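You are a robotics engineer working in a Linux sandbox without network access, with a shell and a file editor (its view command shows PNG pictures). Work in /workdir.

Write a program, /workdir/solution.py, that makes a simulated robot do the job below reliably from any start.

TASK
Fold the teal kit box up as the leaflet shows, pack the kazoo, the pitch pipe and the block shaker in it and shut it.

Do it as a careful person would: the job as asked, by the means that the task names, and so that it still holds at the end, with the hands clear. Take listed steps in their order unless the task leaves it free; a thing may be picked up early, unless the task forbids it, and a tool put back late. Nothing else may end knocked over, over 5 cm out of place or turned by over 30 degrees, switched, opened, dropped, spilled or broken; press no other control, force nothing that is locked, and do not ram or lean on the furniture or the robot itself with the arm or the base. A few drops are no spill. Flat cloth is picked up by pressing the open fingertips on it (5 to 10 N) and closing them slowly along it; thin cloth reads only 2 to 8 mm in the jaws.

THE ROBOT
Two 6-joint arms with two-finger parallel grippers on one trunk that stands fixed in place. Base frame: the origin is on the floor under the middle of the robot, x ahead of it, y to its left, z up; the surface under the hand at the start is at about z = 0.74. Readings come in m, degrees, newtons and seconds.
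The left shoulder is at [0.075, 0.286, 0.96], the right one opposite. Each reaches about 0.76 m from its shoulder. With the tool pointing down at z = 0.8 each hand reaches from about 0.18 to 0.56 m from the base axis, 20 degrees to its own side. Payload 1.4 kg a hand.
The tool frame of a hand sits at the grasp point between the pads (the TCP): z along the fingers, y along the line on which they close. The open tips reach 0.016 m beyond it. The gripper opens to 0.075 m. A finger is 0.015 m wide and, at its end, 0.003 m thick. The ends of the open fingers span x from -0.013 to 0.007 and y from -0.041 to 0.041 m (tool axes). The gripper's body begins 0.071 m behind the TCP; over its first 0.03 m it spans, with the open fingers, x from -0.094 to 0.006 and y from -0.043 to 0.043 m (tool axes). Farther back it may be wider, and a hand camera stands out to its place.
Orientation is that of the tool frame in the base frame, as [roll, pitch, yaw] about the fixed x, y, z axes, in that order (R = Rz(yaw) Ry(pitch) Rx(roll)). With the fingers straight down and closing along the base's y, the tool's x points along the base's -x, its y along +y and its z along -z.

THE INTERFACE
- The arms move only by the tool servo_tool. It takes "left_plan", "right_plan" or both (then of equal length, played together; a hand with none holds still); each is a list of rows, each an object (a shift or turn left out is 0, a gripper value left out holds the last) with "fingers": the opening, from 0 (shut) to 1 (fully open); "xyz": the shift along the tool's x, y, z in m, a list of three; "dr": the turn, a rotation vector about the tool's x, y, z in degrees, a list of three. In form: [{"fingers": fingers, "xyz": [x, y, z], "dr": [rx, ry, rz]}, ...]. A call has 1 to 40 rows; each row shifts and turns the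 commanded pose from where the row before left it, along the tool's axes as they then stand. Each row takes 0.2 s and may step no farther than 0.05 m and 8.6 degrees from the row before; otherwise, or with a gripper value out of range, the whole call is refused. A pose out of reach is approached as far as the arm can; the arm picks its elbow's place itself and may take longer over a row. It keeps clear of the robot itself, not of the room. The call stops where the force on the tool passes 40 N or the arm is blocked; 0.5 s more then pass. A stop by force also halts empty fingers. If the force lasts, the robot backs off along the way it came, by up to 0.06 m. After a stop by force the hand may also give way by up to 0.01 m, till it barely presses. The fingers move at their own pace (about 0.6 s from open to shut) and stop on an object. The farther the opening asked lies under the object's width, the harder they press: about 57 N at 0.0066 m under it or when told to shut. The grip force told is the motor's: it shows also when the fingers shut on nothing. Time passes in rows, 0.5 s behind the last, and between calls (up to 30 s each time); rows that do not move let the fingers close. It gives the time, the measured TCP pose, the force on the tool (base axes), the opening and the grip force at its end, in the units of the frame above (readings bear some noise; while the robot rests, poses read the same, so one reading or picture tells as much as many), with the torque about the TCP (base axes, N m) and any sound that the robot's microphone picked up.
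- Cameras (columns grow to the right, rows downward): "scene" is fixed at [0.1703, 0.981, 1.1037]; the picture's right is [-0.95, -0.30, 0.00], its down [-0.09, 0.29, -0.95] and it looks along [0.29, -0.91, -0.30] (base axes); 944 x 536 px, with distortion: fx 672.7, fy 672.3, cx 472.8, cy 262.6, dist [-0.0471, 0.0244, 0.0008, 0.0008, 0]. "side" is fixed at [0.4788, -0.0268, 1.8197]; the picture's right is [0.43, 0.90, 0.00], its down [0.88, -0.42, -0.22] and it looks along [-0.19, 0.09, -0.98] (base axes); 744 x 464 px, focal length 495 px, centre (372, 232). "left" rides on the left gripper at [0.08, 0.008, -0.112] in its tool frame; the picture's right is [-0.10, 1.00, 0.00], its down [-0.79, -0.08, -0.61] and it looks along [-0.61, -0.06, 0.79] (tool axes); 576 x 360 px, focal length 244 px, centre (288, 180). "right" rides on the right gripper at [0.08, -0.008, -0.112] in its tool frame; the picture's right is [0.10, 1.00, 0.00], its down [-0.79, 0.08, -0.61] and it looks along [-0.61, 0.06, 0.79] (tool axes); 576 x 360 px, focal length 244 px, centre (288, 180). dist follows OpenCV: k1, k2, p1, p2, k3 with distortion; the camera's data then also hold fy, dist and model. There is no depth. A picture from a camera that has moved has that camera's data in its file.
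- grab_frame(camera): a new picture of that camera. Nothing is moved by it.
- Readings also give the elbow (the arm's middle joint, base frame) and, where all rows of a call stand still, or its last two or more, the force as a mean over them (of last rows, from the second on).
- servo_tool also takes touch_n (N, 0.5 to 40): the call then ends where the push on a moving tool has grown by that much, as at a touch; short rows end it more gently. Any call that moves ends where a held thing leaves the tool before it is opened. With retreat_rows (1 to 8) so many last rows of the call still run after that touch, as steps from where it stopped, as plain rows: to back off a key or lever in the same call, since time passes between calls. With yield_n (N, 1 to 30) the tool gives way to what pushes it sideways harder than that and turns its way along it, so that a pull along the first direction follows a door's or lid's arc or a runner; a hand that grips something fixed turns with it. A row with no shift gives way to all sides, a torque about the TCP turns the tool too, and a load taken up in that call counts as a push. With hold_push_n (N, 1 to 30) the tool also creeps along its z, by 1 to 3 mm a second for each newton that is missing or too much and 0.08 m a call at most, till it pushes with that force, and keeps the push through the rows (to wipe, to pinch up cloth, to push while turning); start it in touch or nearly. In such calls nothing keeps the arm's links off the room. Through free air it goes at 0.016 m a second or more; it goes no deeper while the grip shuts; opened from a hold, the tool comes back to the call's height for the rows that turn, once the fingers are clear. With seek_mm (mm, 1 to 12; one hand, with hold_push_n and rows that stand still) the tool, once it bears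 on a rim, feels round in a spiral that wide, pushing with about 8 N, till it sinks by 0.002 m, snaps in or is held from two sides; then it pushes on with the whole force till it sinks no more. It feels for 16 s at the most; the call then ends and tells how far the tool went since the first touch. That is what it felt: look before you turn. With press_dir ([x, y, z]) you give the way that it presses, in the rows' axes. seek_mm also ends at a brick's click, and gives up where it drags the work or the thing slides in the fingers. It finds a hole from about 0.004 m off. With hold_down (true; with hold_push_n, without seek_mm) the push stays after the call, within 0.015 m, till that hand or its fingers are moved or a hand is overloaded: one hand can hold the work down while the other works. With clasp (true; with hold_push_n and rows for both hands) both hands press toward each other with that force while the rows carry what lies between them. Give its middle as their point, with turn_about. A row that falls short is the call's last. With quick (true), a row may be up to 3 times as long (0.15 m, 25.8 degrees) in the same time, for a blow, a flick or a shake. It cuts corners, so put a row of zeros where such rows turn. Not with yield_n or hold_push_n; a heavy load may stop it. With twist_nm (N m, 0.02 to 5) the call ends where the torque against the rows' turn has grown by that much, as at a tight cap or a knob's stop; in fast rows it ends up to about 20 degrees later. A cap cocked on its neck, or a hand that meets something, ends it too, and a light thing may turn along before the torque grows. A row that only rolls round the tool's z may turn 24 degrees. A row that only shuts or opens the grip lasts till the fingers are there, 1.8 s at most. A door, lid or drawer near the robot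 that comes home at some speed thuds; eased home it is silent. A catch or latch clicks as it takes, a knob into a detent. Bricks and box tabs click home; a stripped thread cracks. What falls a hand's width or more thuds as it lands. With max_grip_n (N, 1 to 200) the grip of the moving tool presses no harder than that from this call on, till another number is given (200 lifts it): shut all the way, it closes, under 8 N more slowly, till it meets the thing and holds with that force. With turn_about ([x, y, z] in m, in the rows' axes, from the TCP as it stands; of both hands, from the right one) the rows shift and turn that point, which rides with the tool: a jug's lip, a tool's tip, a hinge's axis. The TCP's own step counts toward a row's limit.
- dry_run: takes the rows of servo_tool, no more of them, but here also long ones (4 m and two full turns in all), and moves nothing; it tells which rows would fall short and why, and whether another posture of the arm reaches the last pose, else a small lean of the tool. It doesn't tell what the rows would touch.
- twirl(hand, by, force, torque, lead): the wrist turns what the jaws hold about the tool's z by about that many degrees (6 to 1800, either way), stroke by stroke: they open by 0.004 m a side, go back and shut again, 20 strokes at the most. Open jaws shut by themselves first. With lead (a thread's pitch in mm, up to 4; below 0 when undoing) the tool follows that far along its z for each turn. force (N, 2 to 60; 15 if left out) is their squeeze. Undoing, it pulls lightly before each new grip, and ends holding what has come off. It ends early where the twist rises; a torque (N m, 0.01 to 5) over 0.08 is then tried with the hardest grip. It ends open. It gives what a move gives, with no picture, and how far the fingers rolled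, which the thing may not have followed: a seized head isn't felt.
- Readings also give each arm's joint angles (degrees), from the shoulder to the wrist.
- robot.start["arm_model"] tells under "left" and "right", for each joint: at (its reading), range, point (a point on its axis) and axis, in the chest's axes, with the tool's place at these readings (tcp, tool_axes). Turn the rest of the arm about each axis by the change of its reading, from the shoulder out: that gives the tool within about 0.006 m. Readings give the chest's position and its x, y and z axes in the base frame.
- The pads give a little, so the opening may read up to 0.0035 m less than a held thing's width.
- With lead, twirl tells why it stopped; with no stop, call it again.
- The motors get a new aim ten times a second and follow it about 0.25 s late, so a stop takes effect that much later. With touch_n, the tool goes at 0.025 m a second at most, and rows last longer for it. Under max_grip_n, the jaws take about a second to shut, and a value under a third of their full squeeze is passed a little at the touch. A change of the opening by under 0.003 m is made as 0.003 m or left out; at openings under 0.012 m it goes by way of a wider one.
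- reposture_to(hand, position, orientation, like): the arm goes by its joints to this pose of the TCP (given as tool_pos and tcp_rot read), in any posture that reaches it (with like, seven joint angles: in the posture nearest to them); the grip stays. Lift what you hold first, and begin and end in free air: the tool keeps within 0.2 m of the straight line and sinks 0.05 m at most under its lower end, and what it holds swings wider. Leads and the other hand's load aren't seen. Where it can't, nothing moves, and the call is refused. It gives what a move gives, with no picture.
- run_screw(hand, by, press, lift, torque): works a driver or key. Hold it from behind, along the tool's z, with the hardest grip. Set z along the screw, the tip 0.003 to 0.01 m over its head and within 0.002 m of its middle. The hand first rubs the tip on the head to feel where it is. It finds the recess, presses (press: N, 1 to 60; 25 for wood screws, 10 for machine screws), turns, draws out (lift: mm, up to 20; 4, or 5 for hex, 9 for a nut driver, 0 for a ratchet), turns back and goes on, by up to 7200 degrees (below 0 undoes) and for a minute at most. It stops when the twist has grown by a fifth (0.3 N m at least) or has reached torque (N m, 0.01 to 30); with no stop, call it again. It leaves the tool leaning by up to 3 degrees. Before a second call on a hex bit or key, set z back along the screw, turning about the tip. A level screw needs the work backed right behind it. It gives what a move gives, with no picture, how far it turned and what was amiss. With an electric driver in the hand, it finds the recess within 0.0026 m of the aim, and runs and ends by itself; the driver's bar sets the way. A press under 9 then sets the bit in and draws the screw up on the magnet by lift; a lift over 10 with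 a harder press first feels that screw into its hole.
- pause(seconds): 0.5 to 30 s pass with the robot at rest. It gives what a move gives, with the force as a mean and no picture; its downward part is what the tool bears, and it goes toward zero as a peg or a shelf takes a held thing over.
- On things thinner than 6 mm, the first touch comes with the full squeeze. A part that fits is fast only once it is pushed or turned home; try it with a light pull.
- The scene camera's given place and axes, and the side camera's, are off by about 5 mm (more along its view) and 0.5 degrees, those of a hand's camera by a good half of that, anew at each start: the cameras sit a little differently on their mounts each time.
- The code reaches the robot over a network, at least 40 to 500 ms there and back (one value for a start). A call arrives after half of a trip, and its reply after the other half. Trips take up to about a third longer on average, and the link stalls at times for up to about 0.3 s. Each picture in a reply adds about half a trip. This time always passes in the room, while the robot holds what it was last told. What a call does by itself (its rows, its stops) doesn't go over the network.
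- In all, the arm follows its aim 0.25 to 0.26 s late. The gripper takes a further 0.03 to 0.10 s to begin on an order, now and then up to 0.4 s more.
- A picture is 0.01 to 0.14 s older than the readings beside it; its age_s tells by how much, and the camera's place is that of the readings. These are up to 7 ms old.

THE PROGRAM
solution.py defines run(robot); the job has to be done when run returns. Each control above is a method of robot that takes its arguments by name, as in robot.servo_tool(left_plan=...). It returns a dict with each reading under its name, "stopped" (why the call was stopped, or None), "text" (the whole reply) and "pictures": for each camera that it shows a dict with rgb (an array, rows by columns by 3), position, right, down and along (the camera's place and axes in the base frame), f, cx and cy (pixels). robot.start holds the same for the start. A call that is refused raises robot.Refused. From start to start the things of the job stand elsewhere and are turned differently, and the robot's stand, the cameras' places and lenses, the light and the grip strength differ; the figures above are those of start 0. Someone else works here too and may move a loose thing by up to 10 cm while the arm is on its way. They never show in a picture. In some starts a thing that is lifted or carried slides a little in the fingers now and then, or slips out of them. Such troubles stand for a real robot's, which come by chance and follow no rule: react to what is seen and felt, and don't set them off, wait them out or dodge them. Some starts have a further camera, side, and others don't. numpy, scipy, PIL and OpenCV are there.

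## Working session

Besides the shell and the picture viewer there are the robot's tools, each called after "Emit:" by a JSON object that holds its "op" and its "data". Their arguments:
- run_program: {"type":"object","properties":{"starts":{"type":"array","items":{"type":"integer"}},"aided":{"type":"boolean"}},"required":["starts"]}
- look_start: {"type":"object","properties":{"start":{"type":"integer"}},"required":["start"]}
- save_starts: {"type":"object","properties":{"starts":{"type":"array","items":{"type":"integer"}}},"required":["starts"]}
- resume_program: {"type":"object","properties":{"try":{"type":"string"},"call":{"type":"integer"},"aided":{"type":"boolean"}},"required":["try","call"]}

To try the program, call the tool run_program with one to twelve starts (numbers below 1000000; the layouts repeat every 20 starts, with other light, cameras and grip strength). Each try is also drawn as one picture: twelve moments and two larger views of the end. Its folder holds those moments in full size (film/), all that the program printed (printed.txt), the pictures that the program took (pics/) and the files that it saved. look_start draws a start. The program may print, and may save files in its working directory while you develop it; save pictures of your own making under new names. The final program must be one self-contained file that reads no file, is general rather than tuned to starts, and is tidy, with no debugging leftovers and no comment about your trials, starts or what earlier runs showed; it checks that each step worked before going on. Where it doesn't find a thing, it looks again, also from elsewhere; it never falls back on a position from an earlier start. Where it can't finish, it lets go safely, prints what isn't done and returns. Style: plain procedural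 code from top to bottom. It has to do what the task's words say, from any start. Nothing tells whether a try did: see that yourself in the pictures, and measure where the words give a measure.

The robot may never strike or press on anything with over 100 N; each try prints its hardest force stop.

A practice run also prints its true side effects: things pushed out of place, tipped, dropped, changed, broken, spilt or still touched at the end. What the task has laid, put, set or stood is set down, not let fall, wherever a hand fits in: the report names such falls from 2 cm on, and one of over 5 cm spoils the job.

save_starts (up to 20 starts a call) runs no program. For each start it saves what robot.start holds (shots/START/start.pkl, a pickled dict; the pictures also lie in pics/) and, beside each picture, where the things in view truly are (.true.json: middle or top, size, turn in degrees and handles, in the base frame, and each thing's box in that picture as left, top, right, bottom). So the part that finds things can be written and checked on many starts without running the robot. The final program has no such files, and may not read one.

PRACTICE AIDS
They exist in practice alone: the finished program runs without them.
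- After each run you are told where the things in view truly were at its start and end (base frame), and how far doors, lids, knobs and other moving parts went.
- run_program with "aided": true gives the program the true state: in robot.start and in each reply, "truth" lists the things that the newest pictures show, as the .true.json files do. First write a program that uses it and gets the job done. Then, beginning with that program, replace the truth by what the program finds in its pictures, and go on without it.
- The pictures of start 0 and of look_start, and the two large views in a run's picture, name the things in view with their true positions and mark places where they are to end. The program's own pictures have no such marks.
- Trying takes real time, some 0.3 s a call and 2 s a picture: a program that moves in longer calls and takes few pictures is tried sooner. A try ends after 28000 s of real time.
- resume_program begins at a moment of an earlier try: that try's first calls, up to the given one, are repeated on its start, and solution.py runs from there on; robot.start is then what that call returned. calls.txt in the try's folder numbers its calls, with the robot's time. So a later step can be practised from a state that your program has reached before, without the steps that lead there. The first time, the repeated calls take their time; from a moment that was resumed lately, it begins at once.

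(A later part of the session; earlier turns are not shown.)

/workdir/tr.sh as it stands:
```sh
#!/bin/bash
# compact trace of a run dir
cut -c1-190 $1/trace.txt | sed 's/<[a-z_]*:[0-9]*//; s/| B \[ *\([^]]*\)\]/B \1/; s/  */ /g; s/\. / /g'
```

```bash
cd /workdir && cat src/c_find.py src/f_main.py src/z_dev.py
```

```text
# ---------------------------------------------------------------- finding things

# Length and width of each instrument, and the height at which its colour shows, in mm.
ITEMS = {'pitch pipe': (52, 52, 17), 'kazoo': (108, 22, 9), 'block shaker': (70, 34, 15)}


def from_above(picture, layer, centre, half, step, height):
    """A picture's layer redrawn on a level plane (mm), rows along x and columns along y; 0 where it isn't seen."""
    ticks = np.arange(-half, half + 1, step)
    x, y = np.meshgrid(centre[0] + ticks, centre[1] + ticks, indexing='ij')
    points = np.stack([x, y, np.full(x.shape, height)], -1) * MM + TABLE_Z * UP
    p, R = camera_pose(picture)
    pixels = project(picture, p, R, points).astype(np.float32)
    return cv2.remap(layer * picture['usable'], pixels, None, cv2.INTER_LINEAR) * ((points - p) @ R[:, 2] > 0.03)


def match_shape(pictures, layers, outlines, yaws, centre, half, step, height):
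    """Score (1 at best), x, y and yaw at which a flat shape covers the layers' evidence and its surroundings don't."""
    total = sum(from_above(picture, layer, centre, half, step, height) for picture, layer in zip(pictures, layers))
    seen = sum(from_above(picture, 1, centre, half, step, height) for picture in pictures)
    evidence = (total / np.maximum(seen, 1)).astype(np.float32)
    size = max(np.linalg.norm(outline, axis=1).max() for outline in outlines)
    band = int(np.ceil((8 + size / 20) / step))
    radius = int(size / step) + band + 2
    best = (-1, 0, 0, 0)
    for yaw in yaws:
        shape = np.zeros((2 * radius + 1, 2 * radius + 1), np.float32)
        for outline in outlines:
            corners = (outline @ turn([0, 0, yaw])[:2, :2].T)[:, ::-1] / step + radius
            cv2.fillPoly(shape, [np.round(corners * 16).astype(np.int32)], 1, shift=4)
        ring = cv2.dilate(shape, cv2.getStructuringElement(cv2.MORPH_ELLIPSE, (2 * band + 1, 2 * band + 1))) - shape
        scores = cv2.filter2D(evidence, -1, (shape / shape.sum() - ring / ring.sum()) / 2, borderType=cv2.BORDER_CONSTANT)
        row, column = np.unravel_index(scores.argmax(), scores.shape)
        best = max(best, (scores.max(), centre[0] - half + row * step, centre[1] - half + column * step, yaw))
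    return best


def find_box(pictures):
    """Search the whole table for the box's outline; put the estimate there, and tell if it was found."""
    outlines = [on_panel(name, np.c_[panel[3], np.zeros(len(panel[3]))])[:, :2] for name, panel in PANELS.items()]
    score, *place = match_shape(pictures, [picture['teal'] for picture in pictures], outlines,
                                range(-60, 61, 3), (400, 100), 600, 5, CARD)
    if score > 0.3:
        S['est'][BOX] = place
        box_may_have_moved(15, 4)
    return score > 0.3


def look(hand, waypoint, *creases):
    """Look at the box from a waypoint, or failing that from higher up; measure its place and these creases."""
    for shift in ((0, 0, 0), (-10, 25, 50), (-20, -25, 100)):
        p = waypoint[0] + np.array(shift) * MM
        travel(hand, (p, leant(hand, [p], waypoint[1]), 75, NO_PUSH))
        picture = grab(hand)
        if S['mounted'].count(hand) < 2 and learn_mount(picture):
            S['mounted'].append(hand)
        box_may_have_moved(3, 1)
        known = S['est'].copy(), S['cov'].copy()
        if fit_box(picture, creases) or (find_box([picture]) and fit_box(picture, creases)):
            return picture
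        S['est'], S['cov'] = known
    raise Failed('the box does not look as it should')


def look_over_box():
    look('left', at((-10, 70, 140), aim(0)))


def hues(picture):
    """Logarithms of red over green and of green over blue, and the latter's value for the table's wood."""
    logs = np.log(cv2.GaussianBlur(picture['rgb'].astype(np.float32), (0, 0), 0.8) + 8)
    red, yellow = logs[..., 0] - logs[..., 1], logs[..., 1] - logs[..., 2]
    wood = (red > 0.03) & (red < 0.45) & (yellow > 0.18) & (yellow < 0.7)
    return red, yellow, np.median(yellow[wood]) if wood.any() else 0.35


def item_evidence(picture, name):
    """From -1 to 1, how far each pixel has the colour of this instrument."""
    red, yellow, wood = hues(picture)
    margins = {'kazoo': np.minimum((yellow - 0.9) / 0.2, np.minimum(0.6 - red, red + 0.2) / 0.1),
               'block shaker': np.min([red - 0.6 * wood - 0.13, red - 0.75 * yellow - 0.04, yellow - 0.03, 1.3 - red], 0) / 0.06,
               'pitch pipe': np.minimum((0.6 * wood - yellow) / 0.06, (0.25 - abs(red)) / 0.08)}
    return np.clip(margins[name], -1, 1)


def spot_item(name, pictures, centre, half, step):
    """x, y (mm) and yaw of an instrument within half of centre, or None."""
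    length, width, height = ITEMS[name]
    if name == 'pitch pipe':
        yaws, outline = [0], [(np.cos(a), np.sin(a)) for a in np.linspace(0, 2 * np.pi, 24)]
    else:
        yaws, outline = np.arange(0, 180, 3 * step), [(1, 1), (-1, 1), (-1, -1), (1, -1)]
    score, *place = match_shape(pictures, [item_evidence(picture, name) for picture in pictures],
                                [np.array(outline) * [length / 2, width / 2]], yaws, centre, half, step, height)
    return np.array(place, float) if score > 0.5 else None


def look_down_on(hand, xy, yaw, height):
    """A picture that has a place of the table (mm) in the clear, above the fingers."""
    p = np.array([*xy, height]) * MM + TABLE_Z * UP
    p[0] = np.clip(p[0], 0.27, 0.5)
    travel(hand, (p, leant(hand, [p], aim(yaw)), 75, NO_PUSH))
    return grab(hand)


def survey(names):
    """Look over the table on the right from one side after another, till these instruments are found; tell the pictures."""
    pictures, around = [], (S['est'][BOX][0] + 20, min(S['est'][BOX][1] - 330, -170))
    for shift, yaw in (((-60, 0), 0), ((0, -30), 75), ((70, 0), 10), ((0, 40), -55), ((-70, 130), 45), ((-70, -130), -20)):
        pictures.append(look_down_on('right', np.add(around, shift), yaw, 200))
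        if len(pictures) > 1:
            S['items'].update({name: spot_item(name, pictures, (450, -100), 420, 3) for name in names})
            if all(S['items'][name] is not None for name in names):
                break
    return pictures


def bare_table(pictures, centre, half, step):
    """A map round a place (mm) of where any of the pictures shows the table's wood."""
    bare = 0
    for picture in pictures:
        red, yellow, wood = hues(picture)
        wooden = (yellow > 0.5 * wood) & (yellow < 0.85) & (red > 0) & (red < 0.75 * yellow + 0.04)
        bare = np.maximum(bare, from_above(picture, wooden.astype(np.float32), centre, half, step, 0))
    return bare


def bare_spots(pictures):
    """Places (mm) in easy reach of the right hand with room for an instrument, the handiest first."""
    centre, half, step = np.array([400, -260]), 150, 5
    share = cv2.blur(bare_table(pictures, centre, half, step), (25, 19))
    spots = [centre + (row * step - half, column * step - half)
             for row in range(14, 47, 2) for column in range(14, 45, 2) if share[row, column] > 0.93]
    return sorted(spots, key=lambda spot: np.linalg.norm(spot - centre))


def free_table_beyond(pictures):
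    """How far from the robot (x, mm) the table is bare behind the blank, where the leaflet stands."""
    origin, axes = box_frame()
    blank = (origin / MM + RIM @ axes.T)[:, 0].max()
    free = bare_table(pictures, (blank, origin[1] / MM), 120, 2)[65:].mean(1) > 0.7
    return blank + 10 + 2 * np.argmin(np.r_[free, False])


# ---------------------------------------------------------------- the job

# Views from which each hand learns its arm's offsets: shift from the box's middle (mm), and orientation.
VIEWS = {'left': [((-20, 60, 170), aim(0)), ((0, 100, 110), aim(-70)), ((0, 20, 100), aim(55))],
         'right': [((-10, -70, 170), aim(30)), ((0, -90, 100), aim(90, (15, 0))), ((-20, -100, 100), aim(0, (10, 10)))]}


def get_bearings():
    """Find the blank, learn from it where the hands truly are, and find the instruments and the free table."""
    pictures = [prepared(picture, name if name in HANDS else None) for name, picture in S['reply']['pictures'].items()]
    park('right')
    for xy in ((330, 250), (330, 20), (450, 150), None):
        if find_box(pictures):
            break
        if xy is None:
            raise Failed('the box is not to be seen')
        pictures.append(look_down_on('left', xy, 0, 230))
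    middle = np.array([np.clip(S['est'][BOX][0], 320, 420), S['est'][BOX][1], 0])
    for hand, views in VIEWS.items():
        pictures = [look(hand, ((middle + shift) * MM + TABLE_Z * UP, R)) for shift, R in views]
        if hand == 'left':
            S['room'] = free_table_beyond(pictures)
            park('left')
    S['bare spots'] = bare_spots(survey(list(ITEMS)))


def let_go():
    """Put back what the right hand carries, open both hands and take them out of the way."""
    for hand in HANDS:
        try:
            if hand == 'right' and S['taken from'] and gap_of(hand) > 10:
                set_down(*S['taken from'])
            lift(hand, 120, min(75, gap_of(hand) + 20) if gap_of(hand) > 0.5 else None)
            park(hand)
        except Failed as why:
            print(f'The {hand} hand is not clear: {why}.')
    S['taken from'] = None
    box_may_have_moved(8, 3)


STEPS = [('find the box and the instruments', get_bearings),
         ('make room for the folding', make_room),
         ('fold the sides up', raise_sides),
         ('fold the front ears in', fold_front_ears),
         ('fold the back ears in', fold_back_ears),
         ('fold the front wall up', raise_front_wall),
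         ('lock the inner wall', lock_front_wall),
         ("fold the lid's wings and flap up", raise_wings_and_flap),
         ('square the back ears', square_back_ears),
         ('fold the back wall up', raise_back_wall),
         ('pack the instruments', pack),
         ('shut the lid', shut)]


def run(robot):
    begin(robot)
    for number, (what, step) in enumerate(STEPS):
        for _ in range(3):
            try:
                step()
                break
            except Failed as why:
                print(f'Trying to {what}: {why}.')
                let_go()
        else:
            print('Not done: ' + '; '.join(what for what, _ in STEPS[number:]) + '.')
            return
    print('The box is folded, packed and shut.')


# ---------------------------------------------------------------- DEV ONLY
import pickle, os, re, builtins, sys, time as _time
from PIL import Image
np.set_printoptions(precision=1, suppress=True, linewidth=200)
TN = {'left side': 'near side', 'right side': 'far side', 'left front ear': 'near front ear', 'right front ear': 'far front ear',
      'left back ear': 'near back ear', 'right back ear': 'far back ear', 'left lid wing': 'near wing', 'right lid wing': 'far wing'}
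SHORT = {'near side': 'nS', 'far side': 'fS', 'near front ear': 'nFE', 'far front ear': 'fFE', 'near back ear': 'nBE', 'far back ear': 'fBE',
         'front wall': 'FW', 'wall top': 'WT', 'inner wall': 'IW', 'back wall': 'BW', 'lid': 'L', 'near wing': 'nW', 'far wing': 'fW', 'lid flap': 'LF'}
D = {'n': 0, 'truth': {}, 'calls': 0, 'fresh': set(), 'last': {}, 't0': _time.time(), 'notes': []}
def log(*a, f='log.txt'):
    with open(f, 'a') as h: builtins.print(*a, file=h)
def print(*a): log('!!', *a)
def true_angles(): return {n: t['now'] for n, t in D['truth'].items() if 'now' in t}
def true_box():
    b = D['truth'].get('teal kit box'); return np.array([b['centre'][0] * 1000, b['centre'][1] * 1000, b['yaw']]) if b else np.full(3, np.nan)
def true_item(n):
    b = D['truth'].get(n); return np.array([b['centre'][0] * 1000, b['centre'][1] * 1000, b['yaw'] % 180, b['centre'][2] * 1000 - 740, b['tilt']]) if b else np.full(5, np.nan)
def angs(a): return ' '.join(f'{SHORT[n]}{v:.0f}' for n, v in a.items() if abs(v) > 0.5)
class Spy:
    def __init__(s, robot): s.r = robot; s.start = robot.start; s.Refused = robot.Refused; s.see(robot.start)
    def see(s, r):
        D['fresh'] = set()
        for t in r.get('truth') or []:
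            n = t['name'].replace('teal kit box ', ''); D['truth'][TN.get(n, n)] = t; D['fresh'].add(TN.get(n, n))
    def __getattr__(s, k):
        def f(**kw):
            r = getattr(s.r, k)(**kw)
            if k == 'dry_run':
                D['dry'] = D.get('dry', 0) + 1; D['calls'] += D.get('drycount', 1)
                if 'short' in r['text']: log('   dry', sys._getframe(3).f_code.co_name, r['text'][:170], f='trace.txt')
                return r
            D['calls'] += 1; s.see(r)
            if k == 'grab_frame': return r
            if 'out of reach' in r['text'] or r['stopped']: log('   TEXT', ' / '.join(l for l in r['text'].splitlines() if 'reach' in l or 'stop' in l)[:330])
            fr, chain = sys._getframe(1), []
            while fr and fr.f_code.co_name != 'run':
                if fr.f_code.co_name not in ('send', 'play', 'move', 'w', 'wait', '<listcomp>', '_look', '_pinch', 'exp', 'go'): chain.append(f'{fr.f_code.co_name}:{fr.f_lineno}')
                fr = fr.f_back
            keep_, S['reply'] = S['reply'], r
            a = true_angles(); ch = {n: v for n, v in a.items() if abs(v - D['last'].get(n, 0)) > 0.7}; D['last'].update(ch)
            hs = [h for h in HANDS if h + '_plan' in kw]
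            log(D['calls'], f"{r['time']:.0f}s", '<'.join(chain[:2]), '|', ' '.join(f'{SHORT[n]}{v:.0f}' for n, v in ch.items()), '| B', true_box(),
                *[f"| {h[0]}{tip_in_box(h)} g{gap_of(h):.1f}/{r[h + '_grasp_force']:.0f} F{(np.array(r[h + '_force']) @ box_frame()[1]).round()}" for h in hs],
                *[l for l in r['text'].splitlines() if 'heard' in l], r['stopped'] or '', f='trace.txt')
            if D.get('pinch') and k == 'servo_tool':
                ph, _, crease = FLAPS[D['pinch']][:3]; inward = np.cross([*PANELS[crease][2], 0.0], UP); y = box_frame()[1].T @ tip_pose(ph)[1][:, 1]
                i = (tip_in_box(ph) - [*PANELS[crease][1], 0]) @ inward + abs(y @ inward) * gap_of(ph) / 2
                if r[ph + '_force'][2] > 8: D['notes'].append(f"i{i:.0f} g{gap_of(ph):.0f} F{r[ph + '_force'][2]:.0f} A{sum(a.get(c, 0) for c in {crease, D['pinch']}):.0f}")
            S['reply'] = keep_
            for l in r['text'].splitlines():
                if 'heard' in l: log('   SOUND', l)
            return r
        return f
def say(tag='', hands=()):
    log(f"[{D['calls']} {S['reply']['time']:.0f}s real {_time.time() - D['t0']:.0f}] {tag} |", angs(true_angles()), '| box', true_box(),
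        *[f"| {h[0]} {tip_in_box(h)} g{gap_of(h):.1f}" for h in hands])
def overlay(c, p, R, ang, s=1.0):
    im = cv2.resize(c['rgb'], None, fx=s, fy=s, interpolation=cv2.INTER_CUBIC)
    for n, (A, t) in panel_frames(ang).items():
        o = np.array(PANELS[n][3]) @ A[:, :2].T + t + np.sign((p - t) @ A[:, 2]) * CARD / 2 * A[:, 2]
        cv2.polylines(im, [np.clip(((project(c, p, R, o) + .5) * s - .5) * 8, -1e5, 1e5).astype(np.int32)], True, (255, 0, 0), 1, cv2.LINE_AA, 3)
    return im
def shot(cam, tag=''):
    c = S['robot'].grab_frame(camera=cam)['pictures'][cam]; im = c['rgb']
    if cam not in HANDS:
        o, B = box_frame(); ctr = o + B @ [0, D.get('focus', 0), 0.05]; uv = project(c, c['position'], camera_axes(c), ctr); w = 0.27 * c['f'] / np.linalg.norm(ctr - c['position'])
        im = np.array(Image.fromarray(im).resize((640, 400), Image.BICUBIC) if w > 400 else Image.fromarray(im).crop((int(uv[0] - w), int(uv[1] - w * .625), int(uv[0] + w), int(uv[1] + w * .625))).resize((640, 400), Image.BICUBIC))
    keep(im, tag)
def keep(im, tag):
    os.makedirs('v', exist_ok=True); Image.fromarray(im).save(f"v/{D['calls']:03d}_{tag.replace(' ', '_')}.png")
def state(): return {k: v for k, v in S.items() if k != 'robot'}
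def dump(name):
    pickle.dump(({**state(), 'reply': {k: v for k, v in S['reply'].items() if k != 'pictures'}}, D), open(f'st_{name}.pkl', 'wb'))
def restore(robot, path):
    s, d = pickle.load(open(path, 'rb')); S.update(s); D.update(d, t0=_time.time()); S['robot'] = Spy(robot)
def slim(p): return {**{k: v for k, v in p.items() if k not in ('usable', 'level', 'share', 'green', 'teal', 'rgb')}, 'png': cv2.imencode('.png', p['rgb'])[1]}
def save_case(kind, obj):
    os.makedirs('c', exist_ok=True); D['n'] += 1; pickle.dump(obj, open(f"c/{kind}_{D['calls']:03d}_{D['n']}.pkl", 'wb'))
_fit_box, _spot_item, _pinch, _begin, _free, _let_go = fit_box, spot_item, pinch, begin, free_table_beyond, let_go
def fit_box(picture, creases=()):
    before = pickle.loads(pickle.dumps({k: S[k] for k in ('est', 'cov', 'angles', 'arm')})); S['fit'] = None
    ok = _fit_box(picture, creases); f = S['fit']; a = true_angles()
    save_case('fit', dict(S=before, picture=slim(picture), creases=list(creases), angles=a, box=true_box(), ok=ok))
    log(f"  {D['calls']} fit {picture['hand'][0]} {'ok' if ok else 'BAD'}", *([f'{f[3]}/{f[5]} d{f[6][:3].round()}', ' '.join(f'{SHORT[c]}{f[2][c]:.0f}/{a.get(c, np.nan):.0f}(n{n})' for c, n in zip(creases, f[7]))] if f else []),
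        'box', S['est'][BOX].round(), 'err', (S['est'][BOX] - true_box()).round())
    return ok
def spot_item(name, pictures, centre, half, step):
    r = _spot_item(name, pictures, centre, half, step); t = true_item(name)
    save_case('spot', dict(S={k: S[k] for k in ('est', 'cov', 'angles', 'arm')}, pictures=[slim(p) for p in pictures], name=name, args=(centre, half, step), true=t))
    if r is not None or not np.abs(t[:2] - centre).max() > half: log(f"  {D['calls']} spot {name[:5]} n{len(pictures)}", r, 'true', t)
    return r
def pinch(name):
    D['pinch'] = name; D['notes'] = []
    try: _pinch(name)
    finally: D['pinch'] = None; log('     pinch', SHORT[name], ' | '.join(D['notes']), f"bias {S['landing'].get(name, 0):.0f}")
def begin(robot): _begin(Spy(robot))
def free_table_beyond(pictures):
    r = _free(pictures); l = D['truth'].get('leaflet')
    save_case('free', dict(S={k: S[k] for k in ('est', 'cov', 'angles', 'arm')}, pictures=[slim(p) for p in pictures], leaflet=l))
    log(f'  room {r:.0f}', l and (l['centre'], l['size'], l['yaw'])); return r
def let_go():
    say('FAILED', HANDS); shot('scene', 'failed'); _let_go()
def _wrap(i, step):
    def w():
        step(); say(f'== {i} {step.__name__}'); dump(str(i))
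        if i >= 5: shot('scene', step.__name__); dump(str(i))
        log(f"   resume {i} at {D['calls']}")
    return w
STEPS = [(what, _wrap(i, step)) for i, (what, step) in enumerate(STEPS)]
_run = run
def go(robot, first=0, last=99, path=None):
    global STEPS, begin
    STEPS = STEPS[first:last + 1]
    if path: begin = lambda robot: restore(robot, path)
    _run(robot)
def run(robot):
    import traceback
    try: exp(robot)
    except Exception as e:
        log('ERR', repr(e), [f'{f.name}:{f.line[:70]}' for f in traceback.extract_tb(e.__traceback__)[1:]][-4:])
        try: say('end'); shot('scene', 'err')
        except Exception: pass
def same_start(run, step): return f"/workdir/runs/{run:03d}_start{os.getcwd().split('start')[-1]}/st_{step}.pkl"
```

```bash
cd /workdir && cat src/e_pack.py; cat exp081.py; cat t2.sh; cat ed.py; cat build.sh
```

```text
# ---------------------------------------------------------------- packing and shutting

SEATS = {'pitch pipe': (24, -25), 'kazoo': (-38, 7), 'block shaker': (24, 42)}   # in the box, lengthwise along its y
CARRY = 62           # mm by which a carried instrument is lifted
SLANT = turn([0, -20, 0])   # of the carrying hand, which keeps its broad fingers clear of the box's back


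def grip_on(name, place, height=0):
    """Place and orientation of the right hand's fingertips round an instrument, and the hand's yaw."""
    p = np.array([*place[:2], height + 3]) * MM + TABLE_Z * UP
    radial = np.degrees(np.arctan2(*outward('right', p)[1::-1]))
    off = 0 if name == 'pitch pipe' else (place[2] - radial + 90) % 180 - 90
    leans = sorted(product((0, 8, -8, 16, -16), range(-30, 41, 5)), key=lambda lean: 3 * abs(lean[0]) + abs(lean[1]))
    for (side, back), yaw in product(leans, (radial + off, radial + off - 180 * np.sign(off))):
        R = aim(yaw) @ SLANT @ turn([0, back, 0]) @ turn([side, 0, 0])
        if reaches('right', p, R) and reaches('right', p + CARRY * MM * UP, R):
            return p + abs(R[2, 1]) * (ITEMS[name][1] / 2 + 10) * MM * UP, R, yaw
    raise Failed(f'the {name} is out of reach')


def awkward(name):
    """Whether an instrument lies too far or too near to be taken with about the slant that suits the box."""
    _, R, yaw = grip_on(name, S['items'][name])
    side, back, _ = turn_of((aim(yaw) @ SLANT).T @ R)
    return abs(side) > 4 or not -12 < back < 7


def floor_under(place):
    """Height (mm) of what an instrument at this place lies on: the box's floor, or the table."""
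    origin, axes = box_frame()
    return CARD if (abs((place[:2] - origin[:2] / MM) @ axes[:2, :2]) < 83).all() else 0


def hover_over(name):
    """Bring the right hand over an instrument, and measure from there where it lies now."""
    for twist in (0, 0, 35, 0, -35, 0):
        if S['items'].get(name) is None:
            survey([name])
        place = S['items'][name]
        if place is None:
            break
        p, R, _ = grip_on(name, place)
        R = turn([0, 0, twist]) @ R
        above = p - 0.08 * R[:, 2]
        travel('right', (above, leant('right', [above], R), 75, NO_PUSH))
        S['items'][name] = seen = spot_item(name, [grab('right')], place[:2], 150, 1.5)
        if seen is not None and np.linalg.norm((seen - place)[:2]) < 15 and abs((seen[2] - place[2] + 90) % 180 - 90) < 12:
            return
    raise Failed(f'the {name} is not to be found')


def take(name):
    """Pick up the instrument under the right hand; tell the fingertips' height (mm) over its base, orientation and yaw."""
    width, floor = ITEMS[name][1], floor_under(S['items'][name])
    p, R, yaw = grip_on(name, S['items'][name], floor)
    wide = min(75, width + 24)
    move(step=15, grip=200, right=[(p - back * MM * R[:, 2], R, wide, NO_PUSH) for back in (45, 32)])
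    settle('right')
    move(step=6, right=[(p, R, wide, NO_PUSH)])
    if abs(close_on('right', 18) - width) > 7:
        raise Failed(f'the fingers missed the {name}')
    S['taken from'] = p, R
    move(step=10, right=[(p + CARRY * MM * UP, R, None, NO_PUSH)])
    return (p[2] - TABLE_Z) / MM - floor, R, yaw


def set_down(p, R):
    """Carry what the right hand holds to a place, lower it till it stands, and let go."""
    held = gap_of('right')
    over = np.r_[p[:2], S['hand']['right']['goal'][0][2]]
    move(step=18, right=[(over, R, None, NO_PUSH)])
    settle('right')
    if gap_of('right') < held - 8:
        raise Failed('an instrument slipped from the fingers')
    move(step=8, right=[(p + 0.008 * UP, R, None, NO_PUSH)])
    move(step=3, rest=2, right=[(p - 0.0005 * UP, R, None, NO_PUSH)])
    S['taken from'] = None
    move(step=12, grip=200, right=[(p, R, held + 12, NO_PUSH)] * 3 + [(p - 0.04 * R[:, 2], R, None, NO_PUSH)])
    lift('right', 90)


def set_aside(name):
    """Move an instrument to a bare spot of the table that is in easy reach and out of the blank's way."""
    others = [place[:2] for other, place in S['items'].items() if other != name and place is not None]
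    spots = [spot for spot in S['bare spots'] if all(np.linalg.norm(spot - other) > 95 for other in others)]
    if not spots:
        raise Failed(f'there is no room to set the {name} aside')
    hover_over(name)
    height, R, yaw = take(name)
    p = np.r_[spots[0], height] * MM + TABLE_Z * UP
    turns = sorted(range(-90, 91, 15), key=lambda degrees: abs(yaw + degrees - 10))
    for degrees in turns:
        if all(reaches('right', p + z * UP, turn([0, 0, degrees]) @ R) for z in (0, CARRY * MM)):
            set_down(p, turn([0, 0, degrees]) @ R)
            S['items'][name] = np.r_[spots[0], yaw + degrees]
            return
    raise Failed(f'the {name} cannot be set aside')


def in_the_way(name):
    """Whether the blank would come near an instrument as it slides to where it is folded."""
    length, width, _ = ITEMS[name]
    place, first = S['items'][name], S['est'][BOX]
    ends = place[:2] + np.outer([-1, 0, 1], turn([0, 0, place[2]])[:2, 0]) * (length - width) / 2
    for share in np.linspace(0.2, 1, 9):
        x, y, yaw = first + share * (np.array([min(WORK_X, S['room'] - 152), FRONT_Y, 0]) - first)
        rim = RIM[:, :2] @ turn([0, 0, yaw])[:2, :2].T + (x, y)
        if np.linalg.norm(rim[:, None] - ends, axis=2).min() < width / 2 + 32 * share:
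            return True
    return False


def make_room():
    """Set aside the instruments that lie in the way of the folding."""
    for name in sorted(ITEMS, key=lambda name: S['items'][name][0] if S['items'].get(name) is not None else 0):
        if S['items'].get(name) is not None and in_the_way(name):
            set_aside(name)
    park('right')


def look_into_box():
    """Measure the box's place from the right hand, and tell which instruments lie on its floor."""
    picture = look('right', at((0, 10, 110), aim(90) @ SLANT))
    origin, axes = box_frame()
    packed = []
    for name in ITEMS:
        place = spot_item(name, [picture], origin[:2] / MM, 130, 1.5)
        if place is not None:
            S['items'][name] = place
            length, width, _ = ITEMS[name]
            ends = place[:2] + np.outer([-1, 1], turn([0, 0, place[2]])[:2, 0]) * (length - width) / 2
            if (abs((ends - origin[:2] / MM) @ axes[:2, :2] - [0, 4]) < np.array([79, 81]) - width / 2).all():
                packed.append(name)
    return packed


def pack():
    """Set the instruments down in the box, one after the other, till all three are seen in it."""
    park('left')
    for _ in range(7):
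        packed = look_into_box()
        missing = [name for name in SEATS if name not in packed]
        if not missing:
            return
        name = missing[0]
        hover_over(name)
        if awkward(name):
            set_aside(name)
            hover_over(name)
        height, R, yaw = take(name)
        R = turn([0, 0, 90 - yaw]) @ R
        move(step=18, right=[at((*SEATS[name], CARRY + height), R)])
        box_may_have_moved(3, 1)
        fit_box(grab('right'))
        p, R, *_ = at((*SEATS[name], CARD + height), R)
        set_down(p, R)
        S['items'][name] = np.r_[p[:2] / MM, S['est'][BOX][2] + 90]
    raise Failed(f"not in the box: {', '.join(missing)}")


def behind_lid(wall, lid, up, lean, clear=0):
    """The left hand's shut fingers against the lid's outside, so far up from its crease."""
    return at(on_panel('lid', (0, 131.6 + up, -3.5 - clear), {'back wall': wall, 'lid': lid}), aim(0, (lean, 0)), 0)


def astride_hinge(lid, gap=64, lean=None, push=0):
    """The left hand with one finger on the lid and the other behind the upright back wall."""
    front = on_panel('lid', (0, 186.6 + (lid - 60) / 5, 0), {'back wall': 90, 'lid': lid})
    R = aim(0, (-np.degrees(np.arcsin((front[2] - 39) / (gap + 1.5))) if lean is None else lean, 0))
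    return at(front + R[:, 1] * (gap / 2 + 1.5), R, gap, (0, -push, 0))


def astride_flap(lid, back, lean, gap, up=0, push=(0, 0)):
    """The right hand with one finger on the lid, so far back from the flap's crease, and the other before the flap."""
    R = aim(0, (lean, 0))
    top = on_panel('lid', (0, 295.2 - back, -1.5 - up), {'back wall': 90, 'lid': lid})
    return at(top - R[:, 1] * gap / 2, R, gap, (0, *push))


def bring_lid_over():
    """Sweep the back wall upright and the lid two thirds down from behind, and keep them so with the left hand."""
    wall, lid = angle('back wall'), angle('lid')
    hold_front_wall()
    travel('left', at((0, 320, 190), aim(0, (-25, 0)), 0))
    sweep = [(55, 5, 115, -48), (62, 10, 105, -45), (62, 12, 55, -45), (75, 22, 55, -40), (91, 35, 55, -35),
             (91, 50, 55, -30), (91, 62, 55, -26)] if lid < 20 else [(91, max(lid, 50), 55, -30), (91, 62, 55, -26)]
    up = 120 if lid < 20 else 55
    move(step=15, left=[behind_lid(wall, lid, up, -45, 70), behind_lid(wall, lid, up, -50, 15)])
    move(step=6, left=[behind_lid(wall, lid, up, -50)] + [behind_lid(max(wall, b), *rest) for b, *rest in sweep])
    move(step=2.5, left=[astride_hinge(60, gap, -26) for gap in np.linspace(4, 64, 16)])
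    move(step=3, angle=2, left=[astride_hinge(60)])
    move(step=8, right=[at(xyz, aim(0, (40, 0)), 0) for xyz in ((0, -81, 48), (0, -95, 58), (0, -135, 90))])
    move(step=2, left=[astride_hinge(66)])
    S['angles'].update({'back wall': 90, 'lid': 61})


def tuck_flap_in():
    """Bend the flap square with the right hand, lead it down behind the inner wall, and press the lid home."""
    strokes = [(62, 14, 45, 45), (66, 16, 50, 36), (70, 19, 52, 28), (74, 20, 52, 26), (78, 20, 50, 26), (82, 20, 48, 26),
               (83, 20, 35, 26), (84, 20, 20, 26), (85, 20, 10, 26)]
    follow = [astride_hinge(lid + 2, push=1) for lid, *_ in strokes]
    release = astride_hinge(88, 72)
    move(step=10, right=[at((0, -135, 130), aim(0, (40, 0)), 50)])
    box_may_have_moved(4, 1)
    fit_box(grab('right'), ['lid', 'lid flap'])
    move(step=10, right=[astride_flap(61, 12, 40, 50, 20)])
    settle('right')
    for stroke, left in zip(strokes, follow):
        move(step=2, angle=3, rest=1, right=[astride_flap(*stroke, push=(1.5 if stroke[0] < 83 else 0, -1))], left=[left])
    move(step=2, rest=1, right=[astride_flap(85, 20, 10, gap) for gap in (20, 14, 8, 2)])
    move(step=2, rest=1, right=[astride_flap(88.5, 20, 10, 2, push=(0, -3))])
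    wait(12)
    move(step=5, left=[release])
    lift('left', 130)
    move(step=3, right=[astride_flap(88.5, 20, 10, 2, 20)])
    lift('right', 120)
    S['angles'].update({'back wall': 88, 'lid': 92, 'lid flap': 87})


def shut():
    """Shut the lid, and see that it stays shut."""
    for _ in range(3):
        park('left')
        look('right', at((0, -20, 170), aim(30, (20, 0))), 'back wall', 'lid')
        if angle('back wall') > 80 and angle('back wall', 'lid') > 176:
            park('right')
            return
        bring_lid_over()
        tuck_flap_in()
        wait(5)
    raise Failed('the lid does not stay shut')
def exp(robot):
    restore(robot, same_start(58, 4))
    raise_flap('inner wall'); say('flap')
    hold_side(); dump('held'); log('resume held', D['calls'])
    look('right', at((-15, -160, 100), leant_away('right')), 'wall top')
    pull_front_wall(); say('pulled', HANDS)
    roll_inner_wall(); say('closed', HANDS)
    p, R = S['hand']['left']['goal']
    move(step=15, grip=200, left=[(p, R, 24, NO_PUSH)] * 3 + [(p - 0.1 * R[:, 2] + 0.015 * UP, R, 24, NO_PUSH)]); park('left')
    x, y, z = tip_in_box('right')
    def pry(lean, push):
        R = aim(0, (lean, 0)) @ turn([0, lean / 2, 0])
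        return at(np.array([x, y + 4.5, z]) - R[:, 1] * gap_of('right') / 2, R, None, (0, 0, -push))
    for lean in (0, -8, -14, -20):
        insist(step=2, angle=2, rest=1, right=[pry(lean, 14)])
        if S['clicks'] >= 2: break
    wait(3); shot('scene', 'held')
    insist(step=2, angle=2, rest=1, right=[pry(lean, 8)])
    send({'right': [{'fingers': 36 / 75}]}, 200)
    lift('right', 100, 36); say('up', HANDS)
#!/bin/bash
# t2.sh DIR FROMCALL [TO]
./tr.sh runs/$1 | awk -v a=$2 -v b=${3:-9999} '$1>=a && $1<=b' | sed 's/stopped in row.*left the tool.*/SLIP/; s/ [0-9]*s / /' | cut -c1-140
grep -E "ERR|TEXT.*reach" runs/$1/log.txt | cut -c1-260
A, B, C, F, P, M, Z = ['/workdir/src/' + x for x in ('a_core.py', 'b_vis.py', 'c_find.py', 'd_fold.py', 'e_pack.py', 'f_main.py', 'z_dev.py')]
def sub(f, a, b, n=1):
    s = open(f).read(); assert s.count(a) >= 1, (f, a); assert n == 0 or s.count(a) == 1, (f, a, s.count(a)); open(f, 'w').write(s.replace(a, b))
def put(f, name, text):
    """replace a top-level def"""
    import re
    s = open(f).read(); m = re.search(r'^def ' + name + r'\(.*?(?=^\S|\Z)', s[:], re.S | re.M)
    i = s.index('def ' + name + '(') if s.startswith('def ' + name + '(') else s.index('\ndef ' + name + '(') + 1
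    m = re.search(r'\n\n\n(?=\S)', s[i:]); j = i + m.start() + 3 if m else len(s)
    open(f, 'w').write(s[:i] + (text.strip('\n') + ('\n\n\n' if m else '\n') if text.strip() else '') + s[j:])
#!/bin/sh
# usage: build.sh < experiment ; dev build
cd /workdir; cat src/[a-y]_*.py src/z_dev.py - > solution.py; python3 -c "import solution"
```

```bash
cd /workdir && ls runs | tail -40 && sed -n '/^def pull_front_wall/,/^def raise_sides/p' my/src_v7/d_fold.py && cat exp072.py exp080.py
```

```text
055_start5
055_start6
056_start1
056_start10
056_start13
056_start16
056_start5
056_start6
057_start1
057_start13
057_start6
058_start1
058_start10
058_start13
058_start16
058_start5
058_start6
059_start6
060_start13
061_start6
062_start13
063_start6
064_start13
065_start6
066_start13
067_start6
068_start13
069_start6
070_start13
071_start13
072_start6
073_start13
074_start6
075_start13
076_start6
077_start13
078_start6
079_start13
080_start13
081_start13
def pull_front_wall():
    """Take the inner wall by its faces, pull the front wall upright by it, and keep it so till the crease sets."""
    def pose(wall, bent, gap=0, depth=30, push=(0, 0)):
        folded = {'front wall': wall, 'wall top': 0.85 * bent, 'inner wall': 0.15 * bent}
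        return at(on_panel('inner wall', (-15, -180.8 + depth, 0), folded), aim(0, (90 - wall - bent, 0)), gap, (0, *push))

    wall, bent = angle('front wall'), angle('wall top', 'inner wall')
    travel('right', pose(wall, bent, 45, -25))
    move(step=10, right=[pose(wall, bent, 45)])
    settle('right')
    if not 0.7 < close_on('right', 30) < 8:
        raise Failed('the fingers missed the inner wall')
    move(step=5, right=[pose(wall + (90 - wall) * s, bent * (1 - s), push=(5 * s, 3 - 2 * s)) for s in np.linspace(0.125, 1, 8)])
    wait(8)
    move(step=8, right=[pose(70, 20), pose(52, 38), pose(52, 38, 45), pose(52, 38, 45), pose(52, 38, 45, -20)])


def hold_side():
    """Take the far side by its faces with the left hand, which sets it upright, and press the box down by it."""
    def pose(gap, z=12):
        return at((77.5 + max(gap, 8) / 2, 38, z), R, gap)

    R = aim(-90, (-34, 0))
    R = R @ tipped('left', [pose(36, z) for z in (12, 80)])
    travel('left', pose(36, 80))
    move(step=15, grip=200, left=[pose(36, 48)])
    settle('left')
    move(step=8, left=[pose(gap) for gap in (36, 30, 24, 18, 13, 8)])
    if not 0.7 < close_on('left', 35) < 6:
        raise Failed("the fingers missed the box's side")
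    move(left=[at((81.5, 38, 12), R, None, (0, 0, -10))])


def roll_inner_wall():
    """Push the inner wall over the ears with one fingertip, and squeeze it against the front wall.

    The two walls form a wedge between the fingertips, and the hand leans by half its angle so that they don't slip off.
    """
    def by_inner(y, z, lean, gap=50, push=0):
        R = aim(0, (lean, 0))
        return at(np.array([-15, y, z]) - R[:, 1] * gap / 2, R, gap, (0, 0, -push))

    def by_outer(lean, gap, push=0, z=13):
        R = aim(0, (lean, 0))
        return at(np.array([-15, -88, z]) + R[:, 1] * gap / 2, R, gap, (0, 0, -push))

    move(step=12, grip=200, right=[by_inner(-145, 112, 15), by_inner(-140, 72, 15)])
    move(step=5, angle=3, rest=1, right=[by_inner(-115, 73, 18), by_inner(-90, 81, 25), by_inner(-70, 77, 32, 54),
                                         by_inner(-58, 66, 38, 56, 2), by_inner(-54, 53, 40, 54, 4), by_inner(-53, 47, 40, 52, 6)])
    for wedge in ((34, 42, 6), (24, 32, 4), (12, 21, 2), (0, 12, 1)):
        for _ in range(3):
            try:
                move(step=2, angle=2, grip=25, rest=1, right=[by_outer(*wedge)])
                break
            except Slipped:
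                pass
    close_on('right', 30)
    wait(5)
    if gap_of('right') > 14:
        raise Failed('the inner wall does not fold flat against the ears')
    lift('right', 100, 50)


def raise_sides():
def exp(robot):
    restore(robot, same_start(58, 5))
    lift('left'); hold_side()
    X = -56
    def by_inner(y, z, lean, gap=50, push=0, order=-1, side=0):
        R = aim(0, (lean, 0))
        return at(np.array([X, y, z]) - R[:, 1] * gap / 2, R, gap if order == -1 else order, (0, -side, -push))
    def by_outer(lean, gap, push=0, z=15):
        R = aim(0, (lean, 0))
        return at(np.array([X, -88, z]) + R[:, 1] * gap / 2, R, None, (0, 0, -push))
    def firm(*w, **how):
        for _ in range(3):
            try:
                return move(step=2, angle=2, rest=1, right=w, **how)
            except Slipped:
                pass
    move(step=12, grip=200, right=[by_inner(-145, 112, 15), by_inner(-140, 72, 15)])
    move(step=5, angle=3, rest=1, right=[by_inner(-115, 73, 18), by_inner(-90, 81, 25), by_inner(-70, 77, 32, 54),
                                         by_inner(-58, 66, 38, 56, 2), by_inner(-54, 53, 40, 54, 4), by_inner(-53, 47, 40, 52, 6)])
    for wedge in ((34, 42, 6), (24, 32, 6), (12, 21, 4), (0, 12, 2)):
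        send({'right': [{'fingers': wedge[1] / 75}]}, 25)
        firm(by_outer(*wedge), grip=25)
    close_on('right', 35); say('closed', HANDS)
    p, R = S['hand']['left']['goal']
    move(step=15, grip=200, left=[(p, R, 24, NO_PUSH)] * 3 + [(p - 0.1 * R[:, 2] + 0.015 * UP, R, 24, NO_PUSH)])
    def stop(y, z, lean=-42, push=0, gap=14):
        R = aim(-6, (lean, 0))
        return at(np.array([45, y, z]) - R[:, 1] * (gap / 2 + 3), R, gap, (0, 0, -push))
    travel('left', stop(70, 100))
    move(step=12, left=[stop(-20, 50), stop(-50, 10)]); settle('left'); say('near', HANDS)
    move(step=3, rest=1, left=[stop(-69, 9)]); say('touch', HANDS)
    move(step=2, left=[stop(-69, 3, push=push) for push in (0, 1.5, 3, 4.5, 12)]); say('down', HANDS)
    move(step=2, angle=1, rest=1, left=[stop(-69, 3, -35, 12)]); say('rolled', HANDS); shot('scene', 'held')
    lift('right', 75, 30); say('right off', HANDS)
    for n in (15, 22):
        hold_down('right', (-55, -80, 48), aim(-45), n); say(f'press {n}', HANDS); wait(4); say('waited', HANDS); lift('right', 75)
        if S['clicks'] >= 2: break
    park('right'); lift('left'); say('up', HANDS)
def exp(robot):
    restore(robot, same_start(58, 5))
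    lift('left'); park('right')
    slide_box((365, 40, 0), 200, 20); say('slid'); dump('slid'); log('resume slid', D['calls'])
    roll()
def roll():
    hold_side()
    look('right', at((-15, -160, 100), leant_away('right')))
    X = -15
    def by_inner(y, z, lean, gap=50, push=0, order=-1, side=0):
        R = aim(0, (lean, 0))
        return at(np.array([X, y, z]) - R[:, 1] * gap / 2, R, gap if order == -1 else order, (0, -side, -push))
    def by_outer(lean, gap, push=0, z=15):
        R = aim(0, (lean, 0))
        return at(np.array([X, -88, z]) + R[:, 1] * gap / 2, R, gap, (0, 0, -push))
    def firm(*w, **how):
        for _ in range(3):
            try:
                return move(step=2, angle=2, rest=1, right=w, **how)
            except Slipped:
                pass
    move(step=12, grip=200, right=[by_inner(-145, 112, 15), by_inner(-140, 72, 15)])
    move(step=5, angle=3, rest=1, right=[by_inner(-115, 73, 18), by_inner(-90, 81, 25), by_inner(-70, 77, 32, 54),
                                         by_inner(-58, 66, 38, 56, 2), by_inner(-54, 53, 40, 54, 4), by_inner(-53, 47, 40, 52, 6)])
    for wedge in ((34, 42, 6), (24, 32, 6), (12, 21, 4), (0, 12, 2)):
        firm(by_outer(*wedge), grip=25)
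    close_on('right', 30); say('closed', HANDS)
    p, R = S['hand']['left']['goal']
    move(step=15, grip=200, left=[(p, R, 24, NO_PUSH)] * 3 + [(p - 0.1 * R[:, 2] + 0.015 * UP, R, 24, NO_PUSH)]); park('left')
    dump('clamped'); log('resume clamped', D['calls'])
    y, z = tip_in_box('right')[1:]
    for lean in (0, -8, -12, -16, -20, -24, -28):
        firm(by_inner(y + 4.5, z, lean, gap_of('right'), 14, None))
        say(f"lean {lean} true {np.degrees(np.arcsin(tip_pose('right')[1][2, 1])):.0f}", ['right'])
        if S['clicks'] >= 2: break
    wait(3); shot('scene', 'held')
    firm(by_inner(y + 4.5, z, lean, gap_of('right'), 3, None))
    lift('right', 100, 50); say('up', HANDS)
```

```bash
cd /workdir && for d in runs/074_* runs/080_*; do echo $d; ./t2.sh $(basename $d) 0; done | cut -c1-150
```

```text
runs/074_start6
268 lift:341 | B 412 125 -16 | l[-6.6 23.2 72.7] g0.0/37 F[ 0 -0 -2.] 
269 travel:225 | B 412 125 -16 | l[94.6 37.7 78 ] g36.1/0 F[-7 -1 -1.] 
270 hold_side:1062 | B 412 125 -16 | l[95.8 37.8 48.4] g36.1/0 F[4 1 1.] 
271 hold_side:1064 | fS81 B 406 128 -17 | l[82.1 37.7 11.2] g8.1/0 F[ 2 -1 0.] 
272 close_on:289 | fS90 B 410 125 -16 | l[81 37.9 11.4] g2.2/31 F[ 3 1 -1.] 
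273 close_on:289 | B 410 125 -16 | l[81 37.9 11.4] g2.2/31 F[ 2 0 -1.] 
274 hold_side:1067 | B 410 125 -15 | l[80.2 39 8.7] g2.2/31 F[2 0 9.] 
275 | B 410 125 -15 | r[ -42 -162.9 65.7] g50.1/0 F[0 1 3.] 
276 | nS90 nFE98 FW76 WT92 IW15 fFE89 B 410 125 -15 | r[-41.8 -73.4 26.6] g51.5/1 F[-1 -2 6.] 
277 firm:1644 | nS90 nFE89 FW78 WT68 IW55 B 410 125 -16 | r[-41 -71.8 25.1] g42.3/1 F[ 0 -0 0.] SLIP
278 firm:1644 | WT66 IW58 B 410 125 -16 | r[-41.4 -72.9 22.4] g42.6/1 F[2 1 4.] 
279 firm:1644 | FW87 WT80 IW69 B 410 124 -15 | r[-40.4 -74.3 9.1] g31.1/1 F[2 1 0.] SLIP
280 firm:1644 | IW74 B 408 121 -15 | r[-41 -82.1 8 ] g31.1/1 F[-0 0 1.] 
281 firm:1644 | nS89 nFE90 FW88 WT84 IW80 B 408 121 -15 | r[-42.3 -83.5 4.3] g21.3/1 F[-2 -3 1.] 
282 firm:1644 | FW90 WT75 IW104 B 408 122 -15 | r[-42.9 -87.7 6.2] g12.0/0 F[2 1 0.] SLIP
283 firm:1644 | WT78 IW101 B 408 122 -15 | r[-42.4 -87 7.1] g12.0/0 F[-0 1 -1.] 
284 close_on:289 | FW90 IW103 fFE90 B 408 122 -15 | r[-42.3 -88.2 7.1] g8.7/36 F[-1 -2 0.] 
285 close_on:289 | B 408 122 -15 | r[-42.8 -87.5 7.2] g8.7/36 F[-1 -3 -0.] 
286 | fS89 B 409 123 -15 | l[ 92 93 143.4] g24.4/0 F[-8 -2 -2.] 
287 travel:225 | IW103 B 409 123 -15 | l[ 46.7 58.5 134.9] g14.3/0 F[4 1 0.] 
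288 | B 409 124 -15 | l[48 -9.5 96.5] g14.3/0 F[2 1 1.] 
   TEXT left hand out of reach, approached as far as the arm can: row 7 (row 7: the arm would meet the other arm; short by 0.005 m and 0.0 degrees)
ERR Failed('a move was cut short (out of reach)') ["exp:move(step=12, left=[stop(-20, 50), stop(-50, 10)]); settle('left'); sa", 'move:play({hand: sol
runs/080_start13
234 lift:345 | fBE73 B 406 139 -14 | l[-7.9 23.8 73.5] g0.0/38 F[-1 1 -1.] 
235 travel:225 | B 406 139 -14 | r[ 35.2 -563.7 252 ] g0.0/24 F[3 1 1.] 
236 travel:225 | B 406 139 -14 | l[ -9.7 70 138.9] g74.9/0 F[ 2 -0 -1.] 
240 travel:225 | B 406 139 -14 | l[ 9.4 198.8 75.7] g0.0/41 F[-1 -1 0.] 
241 travel:225 | B 406 139 -14 | r[-21.1 19.7 77.1] g0.0/24 F[-4 -7 -1.] 
242 slide_once:879 | B 406 139 -14 | l[ 9.7 199.5 13.4] g0.0/41 F[0 0 1.] | r[-20.7 22.5 16 ] g0.0/24 F[0 0 1.] 
243 slide_once:880 | B 406 139 -14 | l[ 8.3 199.9 -1.6] g0.0/41 F[-4 -2 6.] | r[-20.8 22 1.8] g0.0/24 F[ 1 -0 7.] 
244 slide_once:883 | FW47 B 361 63 -6 | l[-55 97.8 0.2] g0.0/41 F[3 5 6.] | r[-40.2 -80.3 2.4] g0.0/24 F[1 3 6.] 
245 slide_once:889 | B 359 58 -5 | l[-60.5 91.3 0.5] g0.0/41 F[3 3 4.] | r[-41.4 -86.9 2.4] g0.0/24 F[1 3 5.] 
246 slide_once:892 | B 359 58 -5 | l[-60.6 90.5 75.2] g0.0/41 F[-1 -0 -1.] | r[-43.9 -86.1 77.2] g0.0/24 F[-2 -3 -1.] 
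247 travel:225 | B 359 58 -5 | r[ -60.5 -463.4 248.9] g0.0/24 F[ 0 1 -3.] 
248 travel:225 | B 359 58 -5 | l[-10 70.6 137.3] g74.6/0 F[-3 2 -1.] 
255 travel:225 | B 359 58 -5 | l[ 10.4 199.2 75.7] g0.0/40 F[-2 -1 1.] 
256 travel:225 | B 359 58 -5 | r[-17.5 19.7 74.5] g0.0/24 F[-6 -6 -0.] 
257 slide_once:879 | B 359 58 -5 | l[ 10.7 199.6 12.9] g0.0/40 F[ 0 -0 2.] | r[-19 21.2 13.8] g0.0/24 F[-0 0 2.] 
258 slide_once:880 | B 359 58 -5 | l[ 9.3 200.8 -0.7] g0.0/40 F[0 0 8.] | r[-18.8 20.3 0.6] g0.0/24 F[1 0 8.] 
259 slide_once:883 | B 360 54 -4 | l[ 2.3 193.9 0.3] g0.0/40 F[5 2 5.] | r[-12.7 11.8 0.7] g0.0/23 F[1 5 4.] 
260 slide_once:889 | B 361 52 -3 | l[ -1.9 191.7 0.7] g0.0/40 F[5 2 5.] | r[-11.6 8.3 0.5] g0.0/24 F[1 4 5.] 
261 slide_once:889 | B 361 52 -2 | l[ -3.2 191 0.6] g0.0/40 F[4 2 5.] | r[-11.7 7.8 0.5] g0.0/24 F[2 5 5.] 
262 slide_once:889 | B 360 51 -2 | l[ -6.8 192.1 0.6] g0.0/40 F[ 7 -0 6.] | r[-11.4 7 0.5] g0.0/24 F[1 4 5.] 
263 slide_once:892 | B 360 51 -2 | l[ -7.1 189.4 74.7] g0.0/40 F[ 0 0 -2.] | r[-12.1 7.1 75.6] g0.0/23 F[-0 0 -1.] 
264 travel:225 | B 360 51 -2 | r[ -60 -460.3 249.2] g0.0/24 F[ 5 -0 2.] 
265 travel:225 | B 360 51 -2 | l[ -9.1 70.1 137.6] g74.9/0 F[-3 2 -2.] 
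267 travel:225 | B 360 51 -2 | l[98.3 37.3 80.5] g35.8/0 F[-6 1 0.] 
268 hold_side:1066 | B 360 51 -2 | l[96.2 38.2 49.6] g35.8/0 F[1 0 2.] 
269 hold_side:1068 | fS90 B 361 51 -2 | l[82.1 37.1 13.3] g2.9/5 F[ 2 -0 -0.] 
270 close_on:293 | B 360 50 -2 | l[81.9 36.9 13.4] g2.2/33 F[3 0 0.] 
271 close_on:293 | B 360 50 -2 | l[81.9 36.9 13.4] g2.2/33 F[2 0 0.] 
272 hold_side:1071 | B 360 50 -2 | l[81.4 39.3 11.4] g2.2/33 F[ 3 -1 12.] 
274 travel:225 | B 360 50 -2 | r[ -15.4 -160.1 99.6] g74.6/0 F[ 1 -0 1.] 
276 roll:1656 | B 360 50 -2 | r[ -15.8 -163.6 65.4] g49.6/0 F[0 1 2.] 
277 roll:1657 | nS79 FW89 nFE100 WT17 IW78 fFE90 B 360 50 -2 | r[-15.9 -68.9 31 ] g51.2/2 F[-0 0 7.] 
278 firm:1653 | nS82 FW90 nFE92 WT22 IW94 B 360 50 -2 | r[-16.2 -67.9 25.9] g41.3/1 F[ 0 -1 1.] SLIP
279 firm:1653 | B 360 50 -2 | l[83.2 40.7 11.2] g2.2/33 F[ 1 1 14.] 
280 firm:1653 | nFE91 IW101 B 360 50 -2 | r[-15.8 -71.1 21.9] g41.3/2 F[1 1 3.] 
281 firm:1653 | nS84 WT25 IW108 B 360 50 -2 | r[-16.3 -70.3 22.8] g31.7/3 F[-0 -1 1.] SLIP
282 firm:1653 | IW109 B 360 50 -2 | l[83.3 40.8 11.3] g2.2/33 F[ 1 0 11.] 
283 firm:1653 | FW90 nFE90 IW112 B 360 50 -2 | r[-15.6 -72.8 20.3] g31.4/1 F[1 1 5.] 
284 firm:1653 | nS86 WT36 IW119 B 360 50 -2 | r[-16.3 -75.2 18.9] g20.5/4 F[-0 -1 0.] SLIP
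285 firm:1653 | WT35 IW121 B 360 50 -2 | l[83.4 40.6 11.4] g2.2/32 F[ 3 -1 12.] 
286 firm:1653 | FW90 IW123 B 360 50 -2 | r[-16.1 -76.4 16.6] g20.2/2 F[-1 -2 7.] 
287 firm:1653 | nS87 WT52 B 360 50 -2 | r[-16.4 -80.1 15.1] g11.2/8 F[ 1 -1 -1.] SLIP
288 firm:1653 | WT53 IW122 B 360 50 -2 | l[83.5 40.9 11.4] g2.2/33 F[ 3 -0 12.] 
289 firm:1653 | B 360 50 -2 | r[-15 -81.9 14.8] g10.9/7 F[0 1 1.] 
290 close_on:293 | WT56 B 360 50 -2 | r[-14.7 -82.7 14.8] g8.3/32 F[2 3 3.] 
291 close_on:293 | WT57 B 360 50 -2 | r[-14.8 -82.8 14.6] g8.3/32 F[2 2 1.] 
292 roll:1663 | WT58 IW121 B 360 50 -2 | l[ 81.5 96.4 108.2] g24.3/0 F[ 0 -1 -2.] 
293 travel:225 | B 360 50 -2 | l[-80.7 371.3 250.7] g0.0/37 F[-0 -1 -1.] 
294 firm:1653 | B 360 50 -2 | r[-14.8 -83.8 12.7] g8.3/32 F[ 2 2 14.] 
295 firm:1653 | WT60 IW119 B 360 50 -2 | r[-17.6 -83 11.7] g10.2/34 F[-3 -5 15.] 
296 firm:1653 | WT62 IW118 B 360 50 -2 | r[-17.9 -83.7 11.8] g12.5/34 F[-4 -7 14.] 
297 firm:1653 | WT64 IW116 fS90 B 360 50 -2 | r[-18 -84.4 11.7] g14.7/32 F[-1 -4 14.] 
298 firm:1653 | WT65 IW115 B 360 54 -2 | r[-18.5 -81.3 11.5] g16.3/32 F[ 0 -4 14.] 
299 firm:1653 | nS88 WT66 IW114 B 360 54 -2 | r[-18.6 -81.8 11.3] g18.9/33 F[-0 -3 12.] 
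300 firm:1653 | WT67 IW113 B 361 60 -2 | r[-19.2 -77 11.6] g20.5/34 F[ 3 -1 14.] 
301 roll:1670 | B 361 60 -2 
303 firm:1653 | WT64 IW116 BW1 B 361 60 -2 | r[-20 -78.1 18.3] g20.2/28 F[5 2 6.] 
305 lift:345 | nS80 FW52 nFE83 WT37 IW66 BW-0 fS74 fFE85 B 363 59 -2 | r[-15.6 -87.7 99.1] g50.2/0 F[ 3 5 -1.] 
```

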